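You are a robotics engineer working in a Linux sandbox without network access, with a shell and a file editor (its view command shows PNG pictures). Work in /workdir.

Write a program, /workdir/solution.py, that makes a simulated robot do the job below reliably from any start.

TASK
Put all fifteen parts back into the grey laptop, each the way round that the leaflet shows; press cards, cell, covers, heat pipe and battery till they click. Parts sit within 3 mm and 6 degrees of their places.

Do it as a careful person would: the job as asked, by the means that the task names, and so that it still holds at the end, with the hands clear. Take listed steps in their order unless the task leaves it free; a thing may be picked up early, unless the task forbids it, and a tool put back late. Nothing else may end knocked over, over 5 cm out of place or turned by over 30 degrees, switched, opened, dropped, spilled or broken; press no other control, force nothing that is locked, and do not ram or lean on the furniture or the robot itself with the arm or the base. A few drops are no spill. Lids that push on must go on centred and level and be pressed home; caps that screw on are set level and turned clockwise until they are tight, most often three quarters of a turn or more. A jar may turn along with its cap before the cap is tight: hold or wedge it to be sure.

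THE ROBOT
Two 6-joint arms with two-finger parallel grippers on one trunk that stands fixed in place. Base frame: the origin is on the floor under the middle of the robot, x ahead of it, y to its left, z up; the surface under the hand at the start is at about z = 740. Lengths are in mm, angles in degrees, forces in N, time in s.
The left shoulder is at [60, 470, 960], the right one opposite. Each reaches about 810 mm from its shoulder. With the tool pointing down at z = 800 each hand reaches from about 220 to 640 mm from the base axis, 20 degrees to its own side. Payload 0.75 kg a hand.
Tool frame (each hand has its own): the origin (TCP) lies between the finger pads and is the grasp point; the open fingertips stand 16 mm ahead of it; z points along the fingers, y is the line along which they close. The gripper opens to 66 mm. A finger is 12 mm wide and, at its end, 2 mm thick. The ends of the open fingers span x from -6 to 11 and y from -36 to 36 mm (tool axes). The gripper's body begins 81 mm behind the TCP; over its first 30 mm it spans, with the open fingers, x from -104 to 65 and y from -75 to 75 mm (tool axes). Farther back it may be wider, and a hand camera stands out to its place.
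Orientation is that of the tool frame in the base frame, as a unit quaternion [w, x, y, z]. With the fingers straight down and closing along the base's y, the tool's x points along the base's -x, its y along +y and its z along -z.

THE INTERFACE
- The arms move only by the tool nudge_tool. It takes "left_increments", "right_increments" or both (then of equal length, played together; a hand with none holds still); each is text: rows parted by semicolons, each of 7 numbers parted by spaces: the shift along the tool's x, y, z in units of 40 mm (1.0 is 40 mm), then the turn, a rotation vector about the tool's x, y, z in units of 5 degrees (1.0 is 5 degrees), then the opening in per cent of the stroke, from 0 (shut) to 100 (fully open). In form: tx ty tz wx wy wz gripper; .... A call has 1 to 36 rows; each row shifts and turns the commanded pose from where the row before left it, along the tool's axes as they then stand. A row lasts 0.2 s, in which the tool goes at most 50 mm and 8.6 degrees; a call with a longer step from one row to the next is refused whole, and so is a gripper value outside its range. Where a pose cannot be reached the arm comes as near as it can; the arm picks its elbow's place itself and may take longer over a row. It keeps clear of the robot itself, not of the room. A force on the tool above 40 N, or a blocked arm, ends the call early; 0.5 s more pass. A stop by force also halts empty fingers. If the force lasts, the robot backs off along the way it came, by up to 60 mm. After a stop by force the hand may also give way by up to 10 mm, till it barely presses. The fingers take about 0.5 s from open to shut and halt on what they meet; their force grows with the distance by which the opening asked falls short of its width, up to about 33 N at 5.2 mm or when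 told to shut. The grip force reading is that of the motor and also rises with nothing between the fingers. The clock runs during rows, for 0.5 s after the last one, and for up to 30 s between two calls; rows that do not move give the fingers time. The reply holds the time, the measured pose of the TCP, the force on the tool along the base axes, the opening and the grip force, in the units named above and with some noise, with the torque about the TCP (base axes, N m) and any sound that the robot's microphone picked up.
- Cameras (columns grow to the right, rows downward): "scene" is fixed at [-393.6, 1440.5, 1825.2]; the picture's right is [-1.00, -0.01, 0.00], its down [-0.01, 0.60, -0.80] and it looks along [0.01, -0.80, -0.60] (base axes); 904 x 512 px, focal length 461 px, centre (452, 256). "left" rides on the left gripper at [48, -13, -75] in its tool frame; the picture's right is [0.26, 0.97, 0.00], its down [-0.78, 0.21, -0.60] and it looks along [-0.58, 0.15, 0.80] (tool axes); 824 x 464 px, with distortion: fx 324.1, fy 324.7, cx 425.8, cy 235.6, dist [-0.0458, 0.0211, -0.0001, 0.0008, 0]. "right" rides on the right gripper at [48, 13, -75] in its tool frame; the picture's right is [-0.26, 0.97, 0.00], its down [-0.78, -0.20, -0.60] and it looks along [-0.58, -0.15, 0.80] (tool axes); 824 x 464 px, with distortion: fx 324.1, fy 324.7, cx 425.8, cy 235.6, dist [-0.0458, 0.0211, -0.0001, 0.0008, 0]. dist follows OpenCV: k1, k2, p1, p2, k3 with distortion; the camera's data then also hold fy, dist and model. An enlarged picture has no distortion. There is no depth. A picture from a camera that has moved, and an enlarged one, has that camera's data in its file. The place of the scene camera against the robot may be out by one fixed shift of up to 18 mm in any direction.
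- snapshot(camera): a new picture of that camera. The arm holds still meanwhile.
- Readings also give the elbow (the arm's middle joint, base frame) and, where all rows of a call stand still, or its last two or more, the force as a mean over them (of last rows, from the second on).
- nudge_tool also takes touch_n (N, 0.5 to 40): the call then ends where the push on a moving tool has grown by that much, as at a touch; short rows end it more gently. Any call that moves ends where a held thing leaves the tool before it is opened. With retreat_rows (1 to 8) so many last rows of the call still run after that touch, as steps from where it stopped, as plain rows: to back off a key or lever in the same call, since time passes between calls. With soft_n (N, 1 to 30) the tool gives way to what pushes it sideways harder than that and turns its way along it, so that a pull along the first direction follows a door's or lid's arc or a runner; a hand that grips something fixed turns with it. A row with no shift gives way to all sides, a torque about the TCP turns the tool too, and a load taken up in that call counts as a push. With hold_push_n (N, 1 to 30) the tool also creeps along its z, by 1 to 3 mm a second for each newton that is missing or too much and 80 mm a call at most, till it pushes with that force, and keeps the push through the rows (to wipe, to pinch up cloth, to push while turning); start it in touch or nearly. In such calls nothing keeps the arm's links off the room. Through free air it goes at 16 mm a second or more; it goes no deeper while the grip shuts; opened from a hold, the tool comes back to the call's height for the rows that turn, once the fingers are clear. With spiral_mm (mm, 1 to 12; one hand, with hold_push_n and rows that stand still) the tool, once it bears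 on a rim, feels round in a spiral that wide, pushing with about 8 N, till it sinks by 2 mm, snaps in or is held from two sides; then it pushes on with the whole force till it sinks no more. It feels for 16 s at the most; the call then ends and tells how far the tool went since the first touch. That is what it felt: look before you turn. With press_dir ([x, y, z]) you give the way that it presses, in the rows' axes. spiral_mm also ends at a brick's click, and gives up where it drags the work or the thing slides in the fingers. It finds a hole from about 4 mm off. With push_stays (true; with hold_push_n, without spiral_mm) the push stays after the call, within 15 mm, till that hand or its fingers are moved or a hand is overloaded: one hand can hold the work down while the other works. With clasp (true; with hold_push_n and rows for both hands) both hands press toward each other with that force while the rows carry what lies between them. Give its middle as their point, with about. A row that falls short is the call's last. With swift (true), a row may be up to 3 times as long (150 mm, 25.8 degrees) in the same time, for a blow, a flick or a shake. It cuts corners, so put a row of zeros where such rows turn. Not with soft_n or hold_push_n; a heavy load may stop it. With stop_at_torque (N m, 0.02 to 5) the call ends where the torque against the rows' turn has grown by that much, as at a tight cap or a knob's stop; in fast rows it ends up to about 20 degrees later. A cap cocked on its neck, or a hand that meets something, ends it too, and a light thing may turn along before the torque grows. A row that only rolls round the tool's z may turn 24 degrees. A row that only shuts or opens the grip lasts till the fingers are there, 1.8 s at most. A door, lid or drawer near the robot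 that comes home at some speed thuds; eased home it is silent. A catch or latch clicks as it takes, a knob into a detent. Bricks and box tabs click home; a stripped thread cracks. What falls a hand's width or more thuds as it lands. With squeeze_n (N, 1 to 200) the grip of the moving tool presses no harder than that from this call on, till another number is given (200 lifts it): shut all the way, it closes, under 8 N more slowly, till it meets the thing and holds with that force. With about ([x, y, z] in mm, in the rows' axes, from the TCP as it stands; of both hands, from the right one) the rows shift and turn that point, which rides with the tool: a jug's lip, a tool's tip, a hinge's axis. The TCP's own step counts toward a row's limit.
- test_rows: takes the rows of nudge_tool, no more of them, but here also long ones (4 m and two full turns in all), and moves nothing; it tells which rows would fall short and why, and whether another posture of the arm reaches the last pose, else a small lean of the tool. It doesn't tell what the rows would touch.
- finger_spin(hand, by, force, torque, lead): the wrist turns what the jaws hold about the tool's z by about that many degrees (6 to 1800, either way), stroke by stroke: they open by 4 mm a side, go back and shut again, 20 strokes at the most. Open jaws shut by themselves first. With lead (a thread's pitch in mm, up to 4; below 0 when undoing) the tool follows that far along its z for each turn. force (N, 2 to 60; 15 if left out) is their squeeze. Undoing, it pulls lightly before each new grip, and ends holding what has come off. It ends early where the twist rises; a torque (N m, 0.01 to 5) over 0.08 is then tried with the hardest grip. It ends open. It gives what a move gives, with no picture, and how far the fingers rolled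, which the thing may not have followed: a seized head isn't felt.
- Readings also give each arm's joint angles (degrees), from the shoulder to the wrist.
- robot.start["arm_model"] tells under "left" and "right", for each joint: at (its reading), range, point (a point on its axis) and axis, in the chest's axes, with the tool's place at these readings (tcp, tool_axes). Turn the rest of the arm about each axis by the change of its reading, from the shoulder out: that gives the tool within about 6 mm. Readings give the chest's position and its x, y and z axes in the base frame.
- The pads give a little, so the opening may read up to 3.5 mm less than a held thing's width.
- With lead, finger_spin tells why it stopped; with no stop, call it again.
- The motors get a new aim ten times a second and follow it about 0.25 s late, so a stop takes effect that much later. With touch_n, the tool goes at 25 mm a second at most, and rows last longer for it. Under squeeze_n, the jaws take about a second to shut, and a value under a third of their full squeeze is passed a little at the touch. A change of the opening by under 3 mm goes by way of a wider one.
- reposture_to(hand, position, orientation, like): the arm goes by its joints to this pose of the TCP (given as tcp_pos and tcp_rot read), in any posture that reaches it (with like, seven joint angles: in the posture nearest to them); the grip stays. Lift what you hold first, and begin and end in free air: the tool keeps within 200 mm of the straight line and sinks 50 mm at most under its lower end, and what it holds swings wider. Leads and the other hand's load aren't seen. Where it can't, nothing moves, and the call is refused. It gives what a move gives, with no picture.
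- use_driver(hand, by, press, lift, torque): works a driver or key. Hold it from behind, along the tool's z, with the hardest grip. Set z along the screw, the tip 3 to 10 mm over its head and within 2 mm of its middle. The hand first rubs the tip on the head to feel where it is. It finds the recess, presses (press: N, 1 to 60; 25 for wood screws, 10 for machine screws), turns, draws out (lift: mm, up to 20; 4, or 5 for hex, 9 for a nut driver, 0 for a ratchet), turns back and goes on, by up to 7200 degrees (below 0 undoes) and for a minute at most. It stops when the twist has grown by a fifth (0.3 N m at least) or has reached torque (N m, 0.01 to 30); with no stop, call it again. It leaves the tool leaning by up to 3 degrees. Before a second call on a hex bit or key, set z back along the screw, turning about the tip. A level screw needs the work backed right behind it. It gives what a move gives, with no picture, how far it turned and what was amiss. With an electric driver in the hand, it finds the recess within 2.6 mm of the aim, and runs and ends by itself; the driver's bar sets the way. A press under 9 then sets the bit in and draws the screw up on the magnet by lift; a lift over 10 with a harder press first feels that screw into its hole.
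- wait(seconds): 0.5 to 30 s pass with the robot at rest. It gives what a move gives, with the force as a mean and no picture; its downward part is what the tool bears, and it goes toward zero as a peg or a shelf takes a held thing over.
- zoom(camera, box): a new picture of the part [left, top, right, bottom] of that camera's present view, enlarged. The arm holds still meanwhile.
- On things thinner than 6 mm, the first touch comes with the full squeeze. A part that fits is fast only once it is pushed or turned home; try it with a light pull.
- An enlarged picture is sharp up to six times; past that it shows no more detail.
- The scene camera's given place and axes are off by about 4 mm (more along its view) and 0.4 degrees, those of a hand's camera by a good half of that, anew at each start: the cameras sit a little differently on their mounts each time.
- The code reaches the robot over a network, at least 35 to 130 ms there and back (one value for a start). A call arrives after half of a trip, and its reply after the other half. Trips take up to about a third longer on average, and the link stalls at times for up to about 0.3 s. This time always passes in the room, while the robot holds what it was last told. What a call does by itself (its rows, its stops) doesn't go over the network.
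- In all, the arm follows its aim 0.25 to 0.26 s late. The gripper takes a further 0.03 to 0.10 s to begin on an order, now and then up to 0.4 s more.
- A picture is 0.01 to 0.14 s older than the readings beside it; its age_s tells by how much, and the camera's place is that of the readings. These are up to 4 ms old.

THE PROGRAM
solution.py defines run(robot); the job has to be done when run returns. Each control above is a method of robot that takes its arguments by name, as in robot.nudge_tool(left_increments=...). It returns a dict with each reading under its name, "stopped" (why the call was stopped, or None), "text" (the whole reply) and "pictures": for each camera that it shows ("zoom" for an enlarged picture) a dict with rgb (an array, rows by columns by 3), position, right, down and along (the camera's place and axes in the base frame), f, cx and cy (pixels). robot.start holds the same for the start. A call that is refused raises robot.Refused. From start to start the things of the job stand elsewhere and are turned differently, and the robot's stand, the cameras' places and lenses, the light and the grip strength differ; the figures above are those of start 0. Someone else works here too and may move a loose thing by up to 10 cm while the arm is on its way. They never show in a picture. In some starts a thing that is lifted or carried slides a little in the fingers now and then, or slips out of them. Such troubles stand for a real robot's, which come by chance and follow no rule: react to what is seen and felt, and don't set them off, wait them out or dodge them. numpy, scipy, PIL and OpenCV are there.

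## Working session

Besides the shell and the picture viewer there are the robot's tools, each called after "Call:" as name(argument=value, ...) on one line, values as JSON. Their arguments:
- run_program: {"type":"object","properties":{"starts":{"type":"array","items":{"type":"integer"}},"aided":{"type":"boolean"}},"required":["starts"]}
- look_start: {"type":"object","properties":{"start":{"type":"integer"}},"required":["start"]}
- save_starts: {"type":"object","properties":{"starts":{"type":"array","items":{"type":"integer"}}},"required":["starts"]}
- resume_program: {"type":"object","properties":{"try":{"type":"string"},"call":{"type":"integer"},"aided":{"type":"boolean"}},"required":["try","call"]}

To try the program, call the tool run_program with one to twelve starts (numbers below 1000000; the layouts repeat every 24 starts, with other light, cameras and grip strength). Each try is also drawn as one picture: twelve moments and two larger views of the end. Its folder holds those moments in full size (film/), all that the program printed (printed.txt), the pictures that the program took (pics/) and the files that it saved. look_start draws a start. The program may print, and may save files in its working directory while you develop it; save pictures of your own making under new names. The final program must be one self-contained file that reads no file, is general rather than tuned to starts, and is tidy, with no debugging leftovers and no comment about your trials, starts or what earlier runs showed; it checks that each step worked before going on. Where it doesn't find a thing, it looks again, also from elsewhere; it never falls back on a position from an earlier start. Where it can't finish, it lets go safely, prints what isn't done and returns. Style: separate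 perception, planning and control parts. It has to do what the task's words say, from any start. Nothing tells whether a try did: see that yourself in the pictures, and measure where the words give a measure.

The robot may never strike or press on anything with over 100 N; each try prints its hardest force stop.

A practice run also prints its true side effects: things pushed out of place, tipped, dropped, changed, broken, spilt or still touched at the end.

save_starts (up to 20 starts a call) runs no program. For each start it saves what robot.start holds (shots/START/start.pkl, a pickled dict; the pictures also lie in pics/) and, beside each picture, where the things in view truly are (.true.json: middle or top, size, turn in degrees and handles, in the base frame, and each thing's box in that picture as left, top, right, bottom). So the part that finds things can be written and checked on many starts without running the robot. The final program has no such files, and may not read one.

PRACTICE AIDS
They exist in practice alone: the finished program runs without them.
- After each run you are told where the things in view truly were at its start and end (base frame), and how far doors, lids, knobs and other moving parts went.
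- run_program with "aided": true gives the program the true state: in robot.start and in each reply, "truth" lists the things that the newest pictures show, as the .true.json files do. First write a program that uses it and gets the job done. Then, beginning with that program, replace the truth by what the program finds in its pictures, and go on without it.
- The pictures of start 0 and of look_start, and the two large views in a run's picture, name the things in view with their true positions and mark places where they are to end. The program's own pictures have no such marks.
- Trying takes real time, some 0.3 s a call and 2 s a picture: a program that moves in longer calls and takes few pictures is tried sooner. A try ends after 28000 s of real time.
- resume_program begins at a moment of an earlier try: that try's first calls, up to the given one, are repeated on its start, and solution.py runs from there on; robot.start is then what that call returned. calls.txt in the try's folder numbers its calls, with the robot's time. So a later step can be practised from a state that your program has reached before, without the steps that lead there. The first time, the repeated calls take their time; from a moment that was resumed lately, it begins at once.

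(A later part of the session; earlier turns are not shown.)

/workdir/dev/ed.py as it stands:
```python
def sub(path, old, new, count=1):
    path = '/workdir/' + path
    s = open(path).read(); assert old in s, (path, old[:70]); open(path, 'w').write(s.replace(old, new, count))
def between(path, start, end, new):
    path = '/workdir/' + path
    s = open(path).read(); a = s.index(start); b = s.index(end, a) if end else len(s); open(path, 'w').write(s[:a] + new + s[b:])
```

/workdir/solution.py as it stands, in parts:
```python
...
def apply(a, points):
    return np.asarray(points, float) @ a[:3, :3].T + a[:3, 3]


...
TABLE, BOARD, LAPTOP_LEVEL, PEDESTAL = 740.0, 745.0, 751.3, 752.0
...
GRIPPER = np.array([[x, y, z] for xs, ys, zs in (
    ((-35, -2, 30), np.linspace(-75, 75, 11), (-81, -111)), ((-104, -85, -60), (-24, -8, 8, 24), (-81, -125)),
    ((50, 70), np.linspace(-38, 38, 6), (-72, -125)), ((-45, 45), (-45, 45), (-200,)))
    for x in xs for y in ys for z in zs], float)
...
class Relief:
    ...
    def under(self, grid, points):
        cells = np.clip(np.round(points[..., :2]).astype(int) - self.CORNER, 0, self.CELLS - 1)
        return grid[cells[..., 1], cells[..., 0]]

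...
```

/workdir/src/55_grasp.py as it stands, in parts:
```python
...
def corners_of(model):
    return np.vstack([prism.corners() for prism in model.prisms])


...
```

```bash
cd /workdir && export OMP_NUM_THREADS=1 && cat dev/mk.sh && dev/mk.sh && python dev/lint.py | grep -v "unused local"; wc -l solution.py src/*; awk 'length>120' solution.py | wc -l; python -c "import solution"; cat src/70_job.py
```

```text
#!/bin/bash
cd /workdir; cat src/*.py > solution.py; if [ -n "$1" ]; then cat dev/hook.py "$@" >> solution.py; fi; python -c "import ast;ast.parse(open('solution.py').read())" && wc -l solution.py
2082 solution.py
unused {'BLUE', 'run'}
unknown attrs set()
long lines []
  2082 solution.py
    78 src/00_head.py
   202 src/10_models.py
    49 src/20_kin.py
   276 src/30_vision.py
    69 src/35_calib.py
   253 src/40_scene.py
   162 src/50_plan.py
   356 src/55_grasp.py
   174 src/60_control.py
   463 src/70_job.py
  4164 total
2

# ---------------------------------------------------------------- the job

TIP = FINGERTIP.mean(0)
ATTEMPTS, LANDINGS = 9, 5
HOVER, SINK = 4.5, 1.5     # how far above its guides a part is lined up, and how far below its seat it is sent
PRESSES = (6, 12, 17)      # N
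# Where the cameras look, in the laptop's frame: to calibrate (u, v, distance, swing of the hand), to see what lies on
# an arm's side (u, v, heading), and in a close search (u, v).
MARKS = ((0, -110, 380, 180), (50, -30, 260, 90), (50, -30, 260, -90), (0, -30, 300, -40))
SWEEPS = ((220, 170, 180), (250, 0, 80), (420, 0, 80))
SPOTS = [(u, v) for u in range(-490, 491, 140) for v in (-150, 20, 190)]


def weighing(height, tilt, yaw):
    """Weights for Arm.creep: what an error in height (per mm) and in tilt and yaw (per degree) counts for."""
    return np.diag([1, 1, height, tilt, tilt, yaw])


def beneath(bay):
    """The bays whose parts this one's covers."""
    upper = Part(bay.model, bay.seat)
    return [lower for lower in BAYS[:BAYS.index(bay)] if overlap(Part(lower.model, lower.seat), upper)]


def in_place(bay, lying, highest=2.2):
    """Whether a part lies in its bay; where there is a catch, only its click tells that the part is down."""
    aside, high, turned, tilt = deviation(bay.model, bay.seat, lying)
    return aside < 2.4 and turned < 4.5 and (bay.clicks or (high < highest and tilt < 3))


class Job:
    def __init__(self, robot):
        self.link = Link(robot)
        self.arms = {side: Arm(self.link, side) for side in ('right', 'left')}
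        self.scene, self.busy = None, self.arms['left']
        self.begun = set()    # the bays that were tried

    # ---- getting about

    def travel(self, arm, end, load=()):
        """Take an arm to a posture, clear of what is known; load: points on what it holds, in the tool's frame."""
        if self.scene is None:
            return arm.go(end)
        points = np.vstack([*finger_pieces(arm.opening, [FINGERTIP]), *load])
        arm.follow(route(arm.side, arm.joints, end, Relief(self.scene), points, 30.0 if load else 42.0))

    def travel_to(self, arm, tool, load=()):
        self.travel(arm, nearest_posture(arm.side, tool, inverse(arm.side, tool), TIP), load)

    def back_off(self, arm):
        """Lift the hand off whatever it is at."""
        for _ in range(3):
            try:
                if apply(arm.tool, TIP)[2] < PEDESTAL + 35:
                    arm.reach(shift(z=30) @ arm.tool, TIP, 8, free=not arm.halted)
                return arm.regain()
            except Trouble as trouble:
                print(f'backing off: {trouble}')

    def park(self, arm):
        outward = -SENSE[arm.side]
        self.travel(arm, viewpoint(arm.side, arm.mount, [400, outward * 520, LAPTOP_LEVEL], 330, -outward * 75))

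    def use(self, side):
        """The arm of that side, once the other one is out of its way."""
        if self.busy is not self.arms[side]:
            self.park(self.busy)
        self.busy = self.arms[side]
        return self.busy

    # ---- looking round

    def overlook(self, side, target, distance, heading):
        """A wide picture of a place, or None if that arm cannot get there."""
        for swerve in (0, 25, -25, 60, -60):
            q = viewpoint(side, self.arms[side].mount, target, distance, heading + swerve)
            if q is not None and (self.scene is None or Relief(self.scene).crowding(forward(side, q), STROKE) == 0):
                try:
                    self.travel(self.use(side), q)
                    return self.busy.look(WIDE_FRAME)
                except Trouble as trouble:
                    print(f'looking round: {trouble}')
                    self.back_off(self.busy)
        return None

    def look_at(self, spot, distance):
        """A wide picture of a place by the handier arm, or None if neither can get there."""
        sides = sorted(self.arms, key=lambda side: norm(spot - SHOULDER[side]) - 150 * (side == self.busy.side))
        return next(filter(None, (self.overlook(side, spot, distance, SENSE[side] * 85) for side in sides)), None)

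    def survey(self):
        """Find the laptop, calibrate both arms on it, and find the leaflet and the parts."""
        for y in (40, -90, 170):
            view = self.overlook('right', [500, y, LAPTOP_LEVEL], 450, 165)
            if view and (first := find_laptop(view, shift(520, y, LAPTOP_LEVEL) @ turn(z=-90))).support > 0.6:
                break
        else:
            raise Trouble('the laptop is not in sight')
        scene, marks, sweeps = Scene(first.pose), [view], []
        for side in self.arms:
            outward = -SENSE[side]
            for u, v, distance, swing in MARKS:
                target = apply(scene.level, [-outward * u, v, 0])
                marks.append(self.overlook(side, target, distance, bearing(side, target) + outward * swing))
            for u, v, heading in SWEEPS:
                sweeps.append(self.overlook(side, apply(scene.level, [-outward * u, v, 0]), 450, -outward * heading))
        marks, sweeps, self.scene = [view for view in marks if view], [view for view in sweeps if view], scene
        self.calibrate(marks, sweeps)
        scene.first_place, scene.leaflet = scene.level, find_leaflet(marks + sweeps, scene.laptop)
        scene.boards = list(find_boards(sweeps, scene.level))
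        scene.discover(marks, [HEAT_PIPE])
        scene.discover(sweeps, scene.wanted())
        self.seek(scene.wanted(), self.busy.tool[:3, 3])
        scene.stands = [replace(part) for part in scene.loose if part.model.holds[0].height <= 0]

    def calibrate(self, marks, others):
        for arm in self.arms.values():
            calibrate_mount(arm, [view for view in marks + others if view.arm is arm])
        sightings = []
        for view in marks:
            view.locate()
            seen = find_laptop(view, self.scene.level, extent=(70, 70), swing=9)
            if seen.support > 0.6:
                sightings.append((view, inv(view.camera) @ seen.pose))
        self.scene.laptop, _ = calibrate_joints(list(self.arms.values()), sightings, self.scene.level)
        for view in marks + others:
            view.locate()

    def seek(self, models, near):
        """Look from closer at one place after another, the nearest first, till no part of these kinds is missing."""
        scene, views = self.scene, []
        spots = [np.r_[near[:2], BOARD]] + [apply(scene.level, [u, v, -5]) for u, v in SPOTS]
        for spot in sorted(spots, key=lambda spot: norm(spot[:2] - near[:2])):
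            if set(models) & set(scene.wanted()) and (view := self.look_at(spot, 320)):
                scene.discover([view], scene.wanted())
                views.append(view)
        scene.discover(views, [model for model in scene.wanted() if model in models], last_resort=True)

    def refind_laptop(self):
        """Look for the laptop from above, when it may have moved."""
        scene, side = self.scene, self.busy.side
        for u in (0, -90, 90):
            target = apply(scene.level, [u, -20, 0])
            if view := self.overlook(side, target, 380, bearing(side, target) - SENSE[side] * 90):
                seen = find_laptop(view, scene.level, scene.laptop_prisms(), (130, 130), 30, scene.covers())
                if seen.support > TRUSTED:
                    scene.laptop = seen.pose
                    return

    def measure(self, arm, model, guess, doubt):
        """The pose of a part that lies below the hand."""
        return trusted(model, sight(arm.look(), model, guess, doubt))

    def check_hold(self, arm, model, held):
        """Measure the part in the hand and the laptop below it in one picture; returns how the part is held."""
        view = arm.look()
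        found = trusted(model, sight_held(view, model, held))
        self.scene.track_laptop(view, [(model, found)])
        return inv(view.tool) @ found

    def inspect(self, view, part):
        """Measure a part that lies in the laptop; returns its pose in the laptop's frame."""
        scene = self.scene
        found = trusted(part.model, sight(view, part.model, scene.laptop @ inv(scene.level) @ part.pose, 2.5))
        scene.track_laptop(view, [(part.model, found)])
        part.pose = scene.settled(found)
        return inv(scene.laptop) @ found

    # ---- handling a part

    def approach(self, errand, side, part_tool, opening):
        """Bring the open hand over the part and see how it lies; None if it has moved so as to call for a new plan."""
        scene, arm, part = self.scene, self.use(side), errand.part
        arm.opening = opening
        self.travel_to(arm, shift(z=40) @ errand.start @ part_tool)
        view = arm.look()
        part.model, lying = identify(view, part.model, errand.start)
        if scene.in_laptop(lying[:3, 3]):
            with contextlib.suppress(Trouble):
                scene.track_laptop(view, [(part.model, lying)])
        aside, _, turned, tilt = deviation(part.model, part.pose, scene.settled(lying))
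        part.pose = scene.settled(lying)
        return lying if part.model is errand.model and aside < 14 and turned < 10 and tilt < 8 else None

    def grip(self, arm, model, lying, pick):
        """Come down round the part, take it and lift it; returns its pose in the tool's frame."""
        hold, part_tool = pick.grasp.hold, pick.part_tool
        above = shift(z=model.size[2] - hold.height + 5)
        arm.reach(above @ lying @ part_tool, TIP)
        lying = self.measure(arm, model, lying, 2.5)
        arm.creep(above @ lying @ part_tool, TIP, weighing(0.25, 0.4, 0.3), 1.5)
        arm.reach(shift(z=0.7) @ lying @ part_tool, TIP, 5)
        lying = self.measure(arm, model, lying, 1.5)
        arm.creep(lying @ part_tool, TIP, weighing(2, 0.4, 0.3), 2.0, 3)
        if (sink := pose_error(arm.tool, lying @ part_tool, TIP)[2]) < -1.3:
            arm.rise(sink, free=False)
        miss = inv(arm.tool) @ lying @ part_tool
        held = shift(miss[0, 3], 0, miss[2, 3]) @ turn(y=rotvec(miss)[1]) @ inv(pick.grasp.part_tool())
        arm.set_opening(0, 4)
        if not arm.grips(hold):
            raise Trouble(f'the fingers missed the {model.name}')
        arm.reach(shift(z=22) @ arm.tool, TIP, 8)
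        view = arm.look()
        seen = sight_held(view, model, held)
        return inv(view.tool) @ seen.pose if backing(model, seen) > TRUSTED else held

    def land(self, errand, arm, put, held):
        """Set the held part down, centring it a little above the guides or where the fingertips would touch."""
        scene, model, lever = self.scene, errand.model, math.radians(min(errand.model.radius, 80))
        entry = max(post.high for post in errand.bay.guides) - errand.bay.seat[2, 3] - 0.8 if put.final else 2

        def standoff():
            return errand.standoff(put.standing @ inv(held), arm.gap + 1)

        def hovering():
            tool = scene.laptop @ shift(z=max(entry, standoff())) @ put.standing @ inv(held)
            return raised(arm.side, nearest_posture(arm.side, tool, arm.joints, held[:3, 3]), HOVER)

        def error():
            return inv(scene.laptop @ put.standing) @ arm.tool @ held

        arm.go(hovering(), 12)
        held = self.check_hold(arm, model, held)
        for attempt in range(LANDINGS):
            if attempt:
                arm.rise(entry + HOVER + SINK)
            weights = weighing(1, max(0.35 * lever, 0.11), lever)
            down = weights @ jacobian(arm.side, arm.joints, held[:3, 3])[:, 1]
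            weights = (np.eye(6) - 0.8 * np.outer(down, down) / (down @ down)) @ weights
            arm.creep(forward(arm.side, hovering()), held[:3, 3], weights, 0.6, 8)
            arm.rise(max(standoff() - 2.5, 0) - error()[2, 3] - SINK, free=False)
            if self.link.latched:
                return
            held = self.check_hold(arm, model, held)
            if np.abs(error()[:2, 3]).max() + lever * deviation(model, np.eye(4), error())[2] < 1.6 + 0.3 * attempt:
                return

    def let_go(self, arm, width):
        arm.set_opening(width + 5)
        arm.reach(shift(z=25) @ arm.tool, TIP, 8)

    def carry(self, errand, arm, held, width):
        """Bring the held part over its bay or a stopover; returns which, if any, and how the part is held by then."""
        model = errand.model
        for _ in range(3):
            puts = (errand.best_put(arm.side, shift(z=fall) @ inv(held), width) for fall in (0, 4))
            put = next((put for put in puts if put.cost < math.inf), None)
            if put is None:
                break
            above = shift(z=28) @ self.scene.laptop @ put.standing
            self.travel_to(arm, above @ inv(held), [apply(held, corners_of(model))])
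            before, held = held, self.check_hold(arm, model, held)
            if norm(pose_error(before, held, np.zeros(3))) < 4:
                break
        return put, held

    def deliver(self, errand, arm, held, width, taken):
        """Set the held part down in its bay or at a stopover and return which; failing that, where it was taken."""
        for _ in range(3):
            try:
                put, held = self.carry(errand, arm, held, width)
                if put is None:
                    break
                self.link.latched = False
                self.land(errand, arm, put, held)
                self.let_go(arm, width)
                return put
            except Trouble as trouble:
                if not arm.holds(width):
                    raise
                print(f'{errand.model.name}: {trouble}')
                self.back_off(arm)
        print(f'putting the {errand.model.name} back')
        self.travel_to(arm, shift(z=25) @ taken, [apply(held, corners_of(errand.model))])
        arm.reach(taken, TIP, 5, free=False)
        self.let_go(arm, width)
        return None

    def turn_over(self, arm, model, held):
        """Let a part that was taken face down topple face up on a bare spot, and find it again."""
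        tool = best_spill(self.scene, arm.side, model, held)
        self.travel_to(arm, shift(z=20) @ tool, [apply(held, corners_of(model))])
        arm.reach(tool, TIP, 8)
        arm.set_opening(STROKE)
        arm.reach(shift(z=10) @ tool @ shift(z=-model.radius), TIP)
        self.seek([model.kind], apply(tool, TIP))

    def touch_down(self, arm, tool):
        """Set the shut fingertips on something, with the tool at this pose."""
        arm.opening = 0
        self.travel_to(arm, shift(z=25) @ tool)
        over = raised(arm.side, nearest_posture(arm.side, tool, arm.joints, TIP), 6)
        arm.go(over, 10)
        arm.creep(forward(arm.side, over), TIP, weighing(0.5, 0.1, 0.1), 1.5)
        arm.rise(tool[2, 3] - arm.tool[2, 3] - 2, free=False)

    def press(self, errand, lying):
        """Press on a part in its bay, harder and harder till it clicks."""
        touch = best_touch(errand, self.busy)
        if touch.cost == math.inf:
            return
        arm = self.use(touch.side)
        try:
            self.touch_down(arm, self.scene.laptop @ lying @ touch.part_tool)
            for force in PRESSES:
                if not self.link.latched:
                    arm.lean(force, TIP)
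            arm.lean(0, TIP, 0)
        except Trouble as trouble:
            print(f'pressing the {errand.model.name}: {trouble}')
        self.back_off(arm)
        arm.set_opening(STROKE)

    def drag(self, errand, touch):
        """Draw a part that is hard to grip where it lies a little way with the fingertips."""
        lying = self.approach(errand, touch.side, touch.part_tool, STROKE)
        if lying is not None:
            arm, part = self.busy, errand.part
            move = errand.way_home() if errand.near_home(20) else touch.move
            self.touch_down(arm, levelled(lying) @ touch.part_tool)
            arm.stroke(move[:3, 3], PRESSES[0], TIP)
            part.pose, part.inspected = move @ part.pose, False
            self.back_off(arm)

    def draw_laptop_nearer(self):
        """Pinch the laptop's rim and draw it a little toward the robot if its far bays are hard to reach."""
        scene, rim = self.scene, LAPTOP.holds[0]
        for deeper in (0, 1.5, 3):
            haul = best_haul(scene)
            if haul is None:
                return
            try:
                arm = self.use(haul.side)
                arm.opening = jaws_for(rim) + 3
                for height in (40, 18):
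                    self.travel_to(arm, shift(z=height) @ scene.laptop @ haul.part_tool)
                    scene.track_laptop(arm.look(), [])
                tool = shift(z=-deeper) @ scene.laptop @ haul.part_tool
                arm.creep(shift(z=18) @ tool, TIP, weighing(0.25, 0.4, 0.3), 1.5)
                arm.reach(tool, TIP, 5)
                arm.creep(tool, TIP, weighing(1, 0.3, 0.3), 2.0, 2)
                arm.set_opening(0, 4)
                if not arm.grips(rim):
                    raise Trouble('the fingers missed the rim')
                arm.haul(haul.move @ arm.tool, TIP)
            except Trouble as trouble:
                print(f'drawing the laptop nearer: {trouble}')
            self.free_hand(self.busy)
            self.refind_laptop()

    # ---- one bay after another

    def seat(self, part, bay):
        """See how a part that was set down lies; in its bay it is pressed if need be and counted as seated."""
        scene, part.inspected = self.scene, True
        for presses_left in (2, 1, 0):
            lying = self.inspect(self.busy.look(), part)
            aside, _, turned, _ = deviation(part.model, bay.seat, lying)
            if self.link.latched or not (presses_left and bay.clicks and aside < 3 and turned < 6):
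                break
            self.press(Errand(scene, part, bay), lying)
        if in_place(bay, lying) and (self.link.latched or not bay.clicks):
            scene.loose.remove(part)
            scene.seated[bay] = shift(*lying[:2, 3], bay.seat[2, 3]) @ turn(z=yaw_of(lying))

    def fetch(self, part, bay, tried, attempt):
        """Move a part one stage toward its bay, and seat it if it gets there."""
        scene, errand = self.scene, Errand(self.scene, part, bay)
        if not part.inspected and errand.near_home(5) and (touch := best_touch(errand, self.busy)).cost < math.inf:
            if self.approach(errand, touch.side, touch.part_tool, STROKE) is not None:
                self.seat(part, bay)
            return
        pick = errand.best_pick(tried)
        if errand.badly_placed(pick, 14 + 3 * attempt) and (touch := best_drag(errand, self.busy, pick.cost)):
            return self.drag(errand, touch)
        if pick.side is None:
            raise Trouble(f'the {part.model.name} or its bay is out of reach')
        lying = self.approach(errand, pick.side, pick.part_tool, errand.widest_jaws(pick))
        if lying is None or Errand(scene, part, bay).crowding(pick) > errand.crowding(pick) + 5:
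            return
        tried.append(pick)
        held = self.grip(self.busy, part.model, lying, pick)
        scene.loose.remove(part)
        if part.model.upright:
            return self.turn_over(self.busy, part.model, held)
        put = self.deliver(errand, self.busy, held, pick.grasp.hold.width, lying @ pick.part_tool)
        scene.loose.append(part)
        if put is None:
            part.pose = part.pose @ pick.part_tool @ inv(pick.grasp.part_tool())
            return self.refind_laptop()
        part.pose = scene.level @ put.lying
        self.seat(part, bay)

    def refit(self, bay):
        """Try to fill a bay."""
        scene, tried, near = self.scene, [], self.scene.laptop[:3, 3]
        self.link.latched, scene.doubted = False, []
        self.begun.add(bay)
        for attempt in range(ATTEMPTS):
            if bay in scene.seated:
                return
            self.seek([bay.model], near)
            parts = [part for part in scene.loose if part.model.kind is bay.model]
            if not parts:
                return print(f'no {bay.model.name} is in sight')
            part = max(parts, key=lambda part: 1e3 * scene.in_laptop(part.pose[:3, 3])
                       + np.sign(bay.seat[0, 3]) * apply(inv(scene.laptop), part.pose[:3, 3])[0])
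            try:
                self.fetch(part, bay, tried, attempt)
            except Trouble as trouble:
                print(f'{bay.model.name}: {trouble}')
                near = part.pose[:3, 3] if part in scene.loose else apply(self.busy.tool, TIP)
                scene.doubted += [other for other in scene.loose if other is part]
                scene.loose = [other for other in scene.loose if other is not part]
                self.free_hand(self.busy)

    def free_hand(self, arm):
        if arm.opening == 0:
            with contextlib.suppress(Trouble):
                arm.set_opening(arm.gap + 8)
        self.back_off(arm)
        arm.opening = STROKE

    def recheck(self, bay):
        """Look once more at a seated part that is neither latched nor covered, and put it right if it has shifted."""
        scene = self.scene
        if bay not in scene.seated or bay.clicks or any(bay in beneath(upper) for upper in self.begun):
            return
        part = Part(bay.model, scene.level @ scene.seated[bay])
        view = self.look_at(part.pose[:3, 3], 200)
        with contextlib.suppress(Trouble):
            if view is None or in_place(bay, self.inspect(view, part), 3.3):
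                return
        print(f'the {bay.model.name} seems to have shifted')
        del scene.seated[bay]
        scene.loose.append(part)
        self.refit(bay)

    def refit_all(self):
        """Fill the bays in their order, none before those beneath it; what is left gets a second turn."""
        for bay in BAYS * 2:
            for other in beneath(bay) + [bay]:
                self.recheck(other)
            if all(lower in self.scene.seated for lower in beneath(bay)):
                self.refit(bay)


def run(robot):
    job = Job(robot)
    try:
        job.survey()
        job.draw_laptop_nearer()
        job.refit_all()
    except Trouble as trouble:
        print(f'giving up: {trouble}')
    try:
        job.free_hand(job.busy)
        job.park(job.busy)
    except Trouble as trouble:
        print(f'withdrawing: {trouble}')
    left = [bay.model.name for bay in BAYS if job.scene is None or bay not in job.scene.seated]
    print('not fitted: ' + ', '.join(left) if left else 'all fifteen parts are fitted')
```

```bash
cd /workdir && awk 'length>120 {print FILENAME": "FNR": "length": "$0}' src/*.py; cat dev/lint.py | tail -5; cp -r src src_029
```

```text
src/10_models.py: 87: 121:         return [self, replace(self, name=f'upturned {self.name}', prisms=[back], period=period, repeat=(), upright=self)]
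src/55_grasp.py: 264: 121:                              relief.under(relief.heights, spots) + 5 - apply(lean @ held, corners_of(model))[:, 2].min())
    for f in c.body:
        if isinstance(f, ast.FunctionDef) and not f.name.startswith('__') and not re.search(r'\.' + f.name + r'\b', src): print('unused method', c.name, f.name)
known = {n.name for n in ast.walk(tree) if isinstance(n, ast.FunctionDef)} | {n.attr for n in ast.walk(tree) if isinstance(n, ast.Attribute) and isinstance(n.ctx, ast.Store)} | {n.id for n in ast.walk(tree) if isinstance(n, ast.Name) and isinstance(n.ctx, ast.Store)}
print('unknown attrs', {n.attr for n in ast.walk(tree) if isinstance(n, ast.Attribute) and isinstance(n.value, ast.Name) and n.value.id in ('self', 'arm', 'scene', 'job', 'errand', 'bay', 'pick', 'put', 'part', 'model', 'view') and n.attr not in known})
print('long lines', [k + 1 for k, l in enumerate(src.split('\n')) if len(l) > 125])
```

```bash
cd /workdir && sed -n 80,88p src/10_models.py; sed -n 250,275p src/55_grasp.py
```

```text
    def faces(self):
        """The models of this part face up and, if it is a flat one with a blank back, face down."""
        if self.upright or any(hold.rolls for hold in self.holds):
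            return self.upright.faces if self.upright else [self]
        base, period = self.prisms[0], self.period and (90 if self.size[0] == self.size[1] else 180)
        back = replace(base.moved(shift(z=self.size[2] - base.high)), colour=self.back or base.colour)
        return [self, replace(self, name=f'upturned {self.name}', prisms=[back], period=period, repeat=(), upright=self)]

            wider += 2
        return min(jaws_for(pick.grasp.hold, self.skew(pick.spin)) + wider, STROKE)


def best_spill(scene, side, model, held):
    """The pose of the tool in which a part that it took face down stands on a bare spot, tipped so as to topple."""
    relief, pitch = Relief(scene), max(math.degrees(math.asin(held[0, 2])) - OVERTURN, -92)
    relief.around[relief.around > PEDESTAL] += OVERSHOOT
    bare = (relief.near == relief.heights) & (relief.heights <= BOARD)
    spots = apply(scene.level, [(u, v, 0) for u in range(-440, 441, 20) for v in range(-100, 261, 20)])
    room = relief.under(cv2.distanceTransform(bare.astype(np.uint8), cv2.DIST_L2, 5), spots)
    spot_costs = (model.radius + 45 - room).clip(0) / 5 + np.abs(stretch(spots) - 480) / 100
    lean = shift(x=-0.7 * model.radius) @ facing(0, pitch) @ shift(*-held[:3, 3])
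    spots[:, 2] = np.maximum(PEDESTAL + 4 - apply(lean, GRIPPER)[:, 2].min(),
                             relief.under(relief.heights, spots) + 5 - apply(lean @ held, corners_of(model))[:, 2].min())
    tools = np.array([shift(*spot) for spot in spots])[:, None] @ np.array(
        [turn(z=heading) @ lean for heading in range(0, 360, 20)])
    costs = spot_costs[:, None] + sum(relief.reach_costs(side, poses.reshape(-1, 4, 4), STROKE).reshape(len(spots), -1)
                                      for poses in (tools, tools @ shift(z=-model.radius)))
    if costs.min() == math.inf:
        raise Trouble(f'there is no room to turn the {model.kind.name} over')
    return tools.reshape(-1, 4, 4)[costs.argmin()]


# ---------------------------------------------------------------- planning: pressing and dragging
```

```bash
cd /workdir && export OMP_NUM_THREADS=1 && python - <<'E'
exec(open('/workdir/dev/ed.py').read())
sub('src/10_models.py', """        return [self, replace(self, name=f'upturned {self.name}', prisms=[back], period=period, repeat=(), upright=self)]
""", """        upturned = replace(self, name=f'upturned {self.name}', prisms=[back], period=period, repeat=(), upright=self)
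        return [self, upturned]
""")
sub('src/55_grasp.py', """    spots[:, 2] = np.maximum(PEDESTAL + 4 - apply(lean, GRIPPER)[:, 2].min(),
                             relief.under(relief.heights, spots) + 5 - apply(lean @ held, corners_of(model))[:, 2].min())
""", """    lowest_of_hand, lowest_of_part = apply(lean, GRIPPER)[:, 2].min(), apply(lean @ held, corners_of(model))[:, 2].min()
    spots[:, 2] = np.maximum(PEDESTAL + 4 - lowest_of_hand, relief.under(relief.heights, spots) + 5 - lowest_of_part)
""")
E
dev/mk.sh && python dev/lint.py | grep -v "unused local"; awk 'length>120' solution.py | wc -l; python -c "import solution"; rm -rf src_029; cp -r src src_029; cp solution.py dev/solution_029.py; grep -n "open(\|pickle\|np.load\|imread" solution.py
```

```text
2083 solution.py
unused {'BLUE', 'run'}
unknown attrs set()
long lines []
0
```

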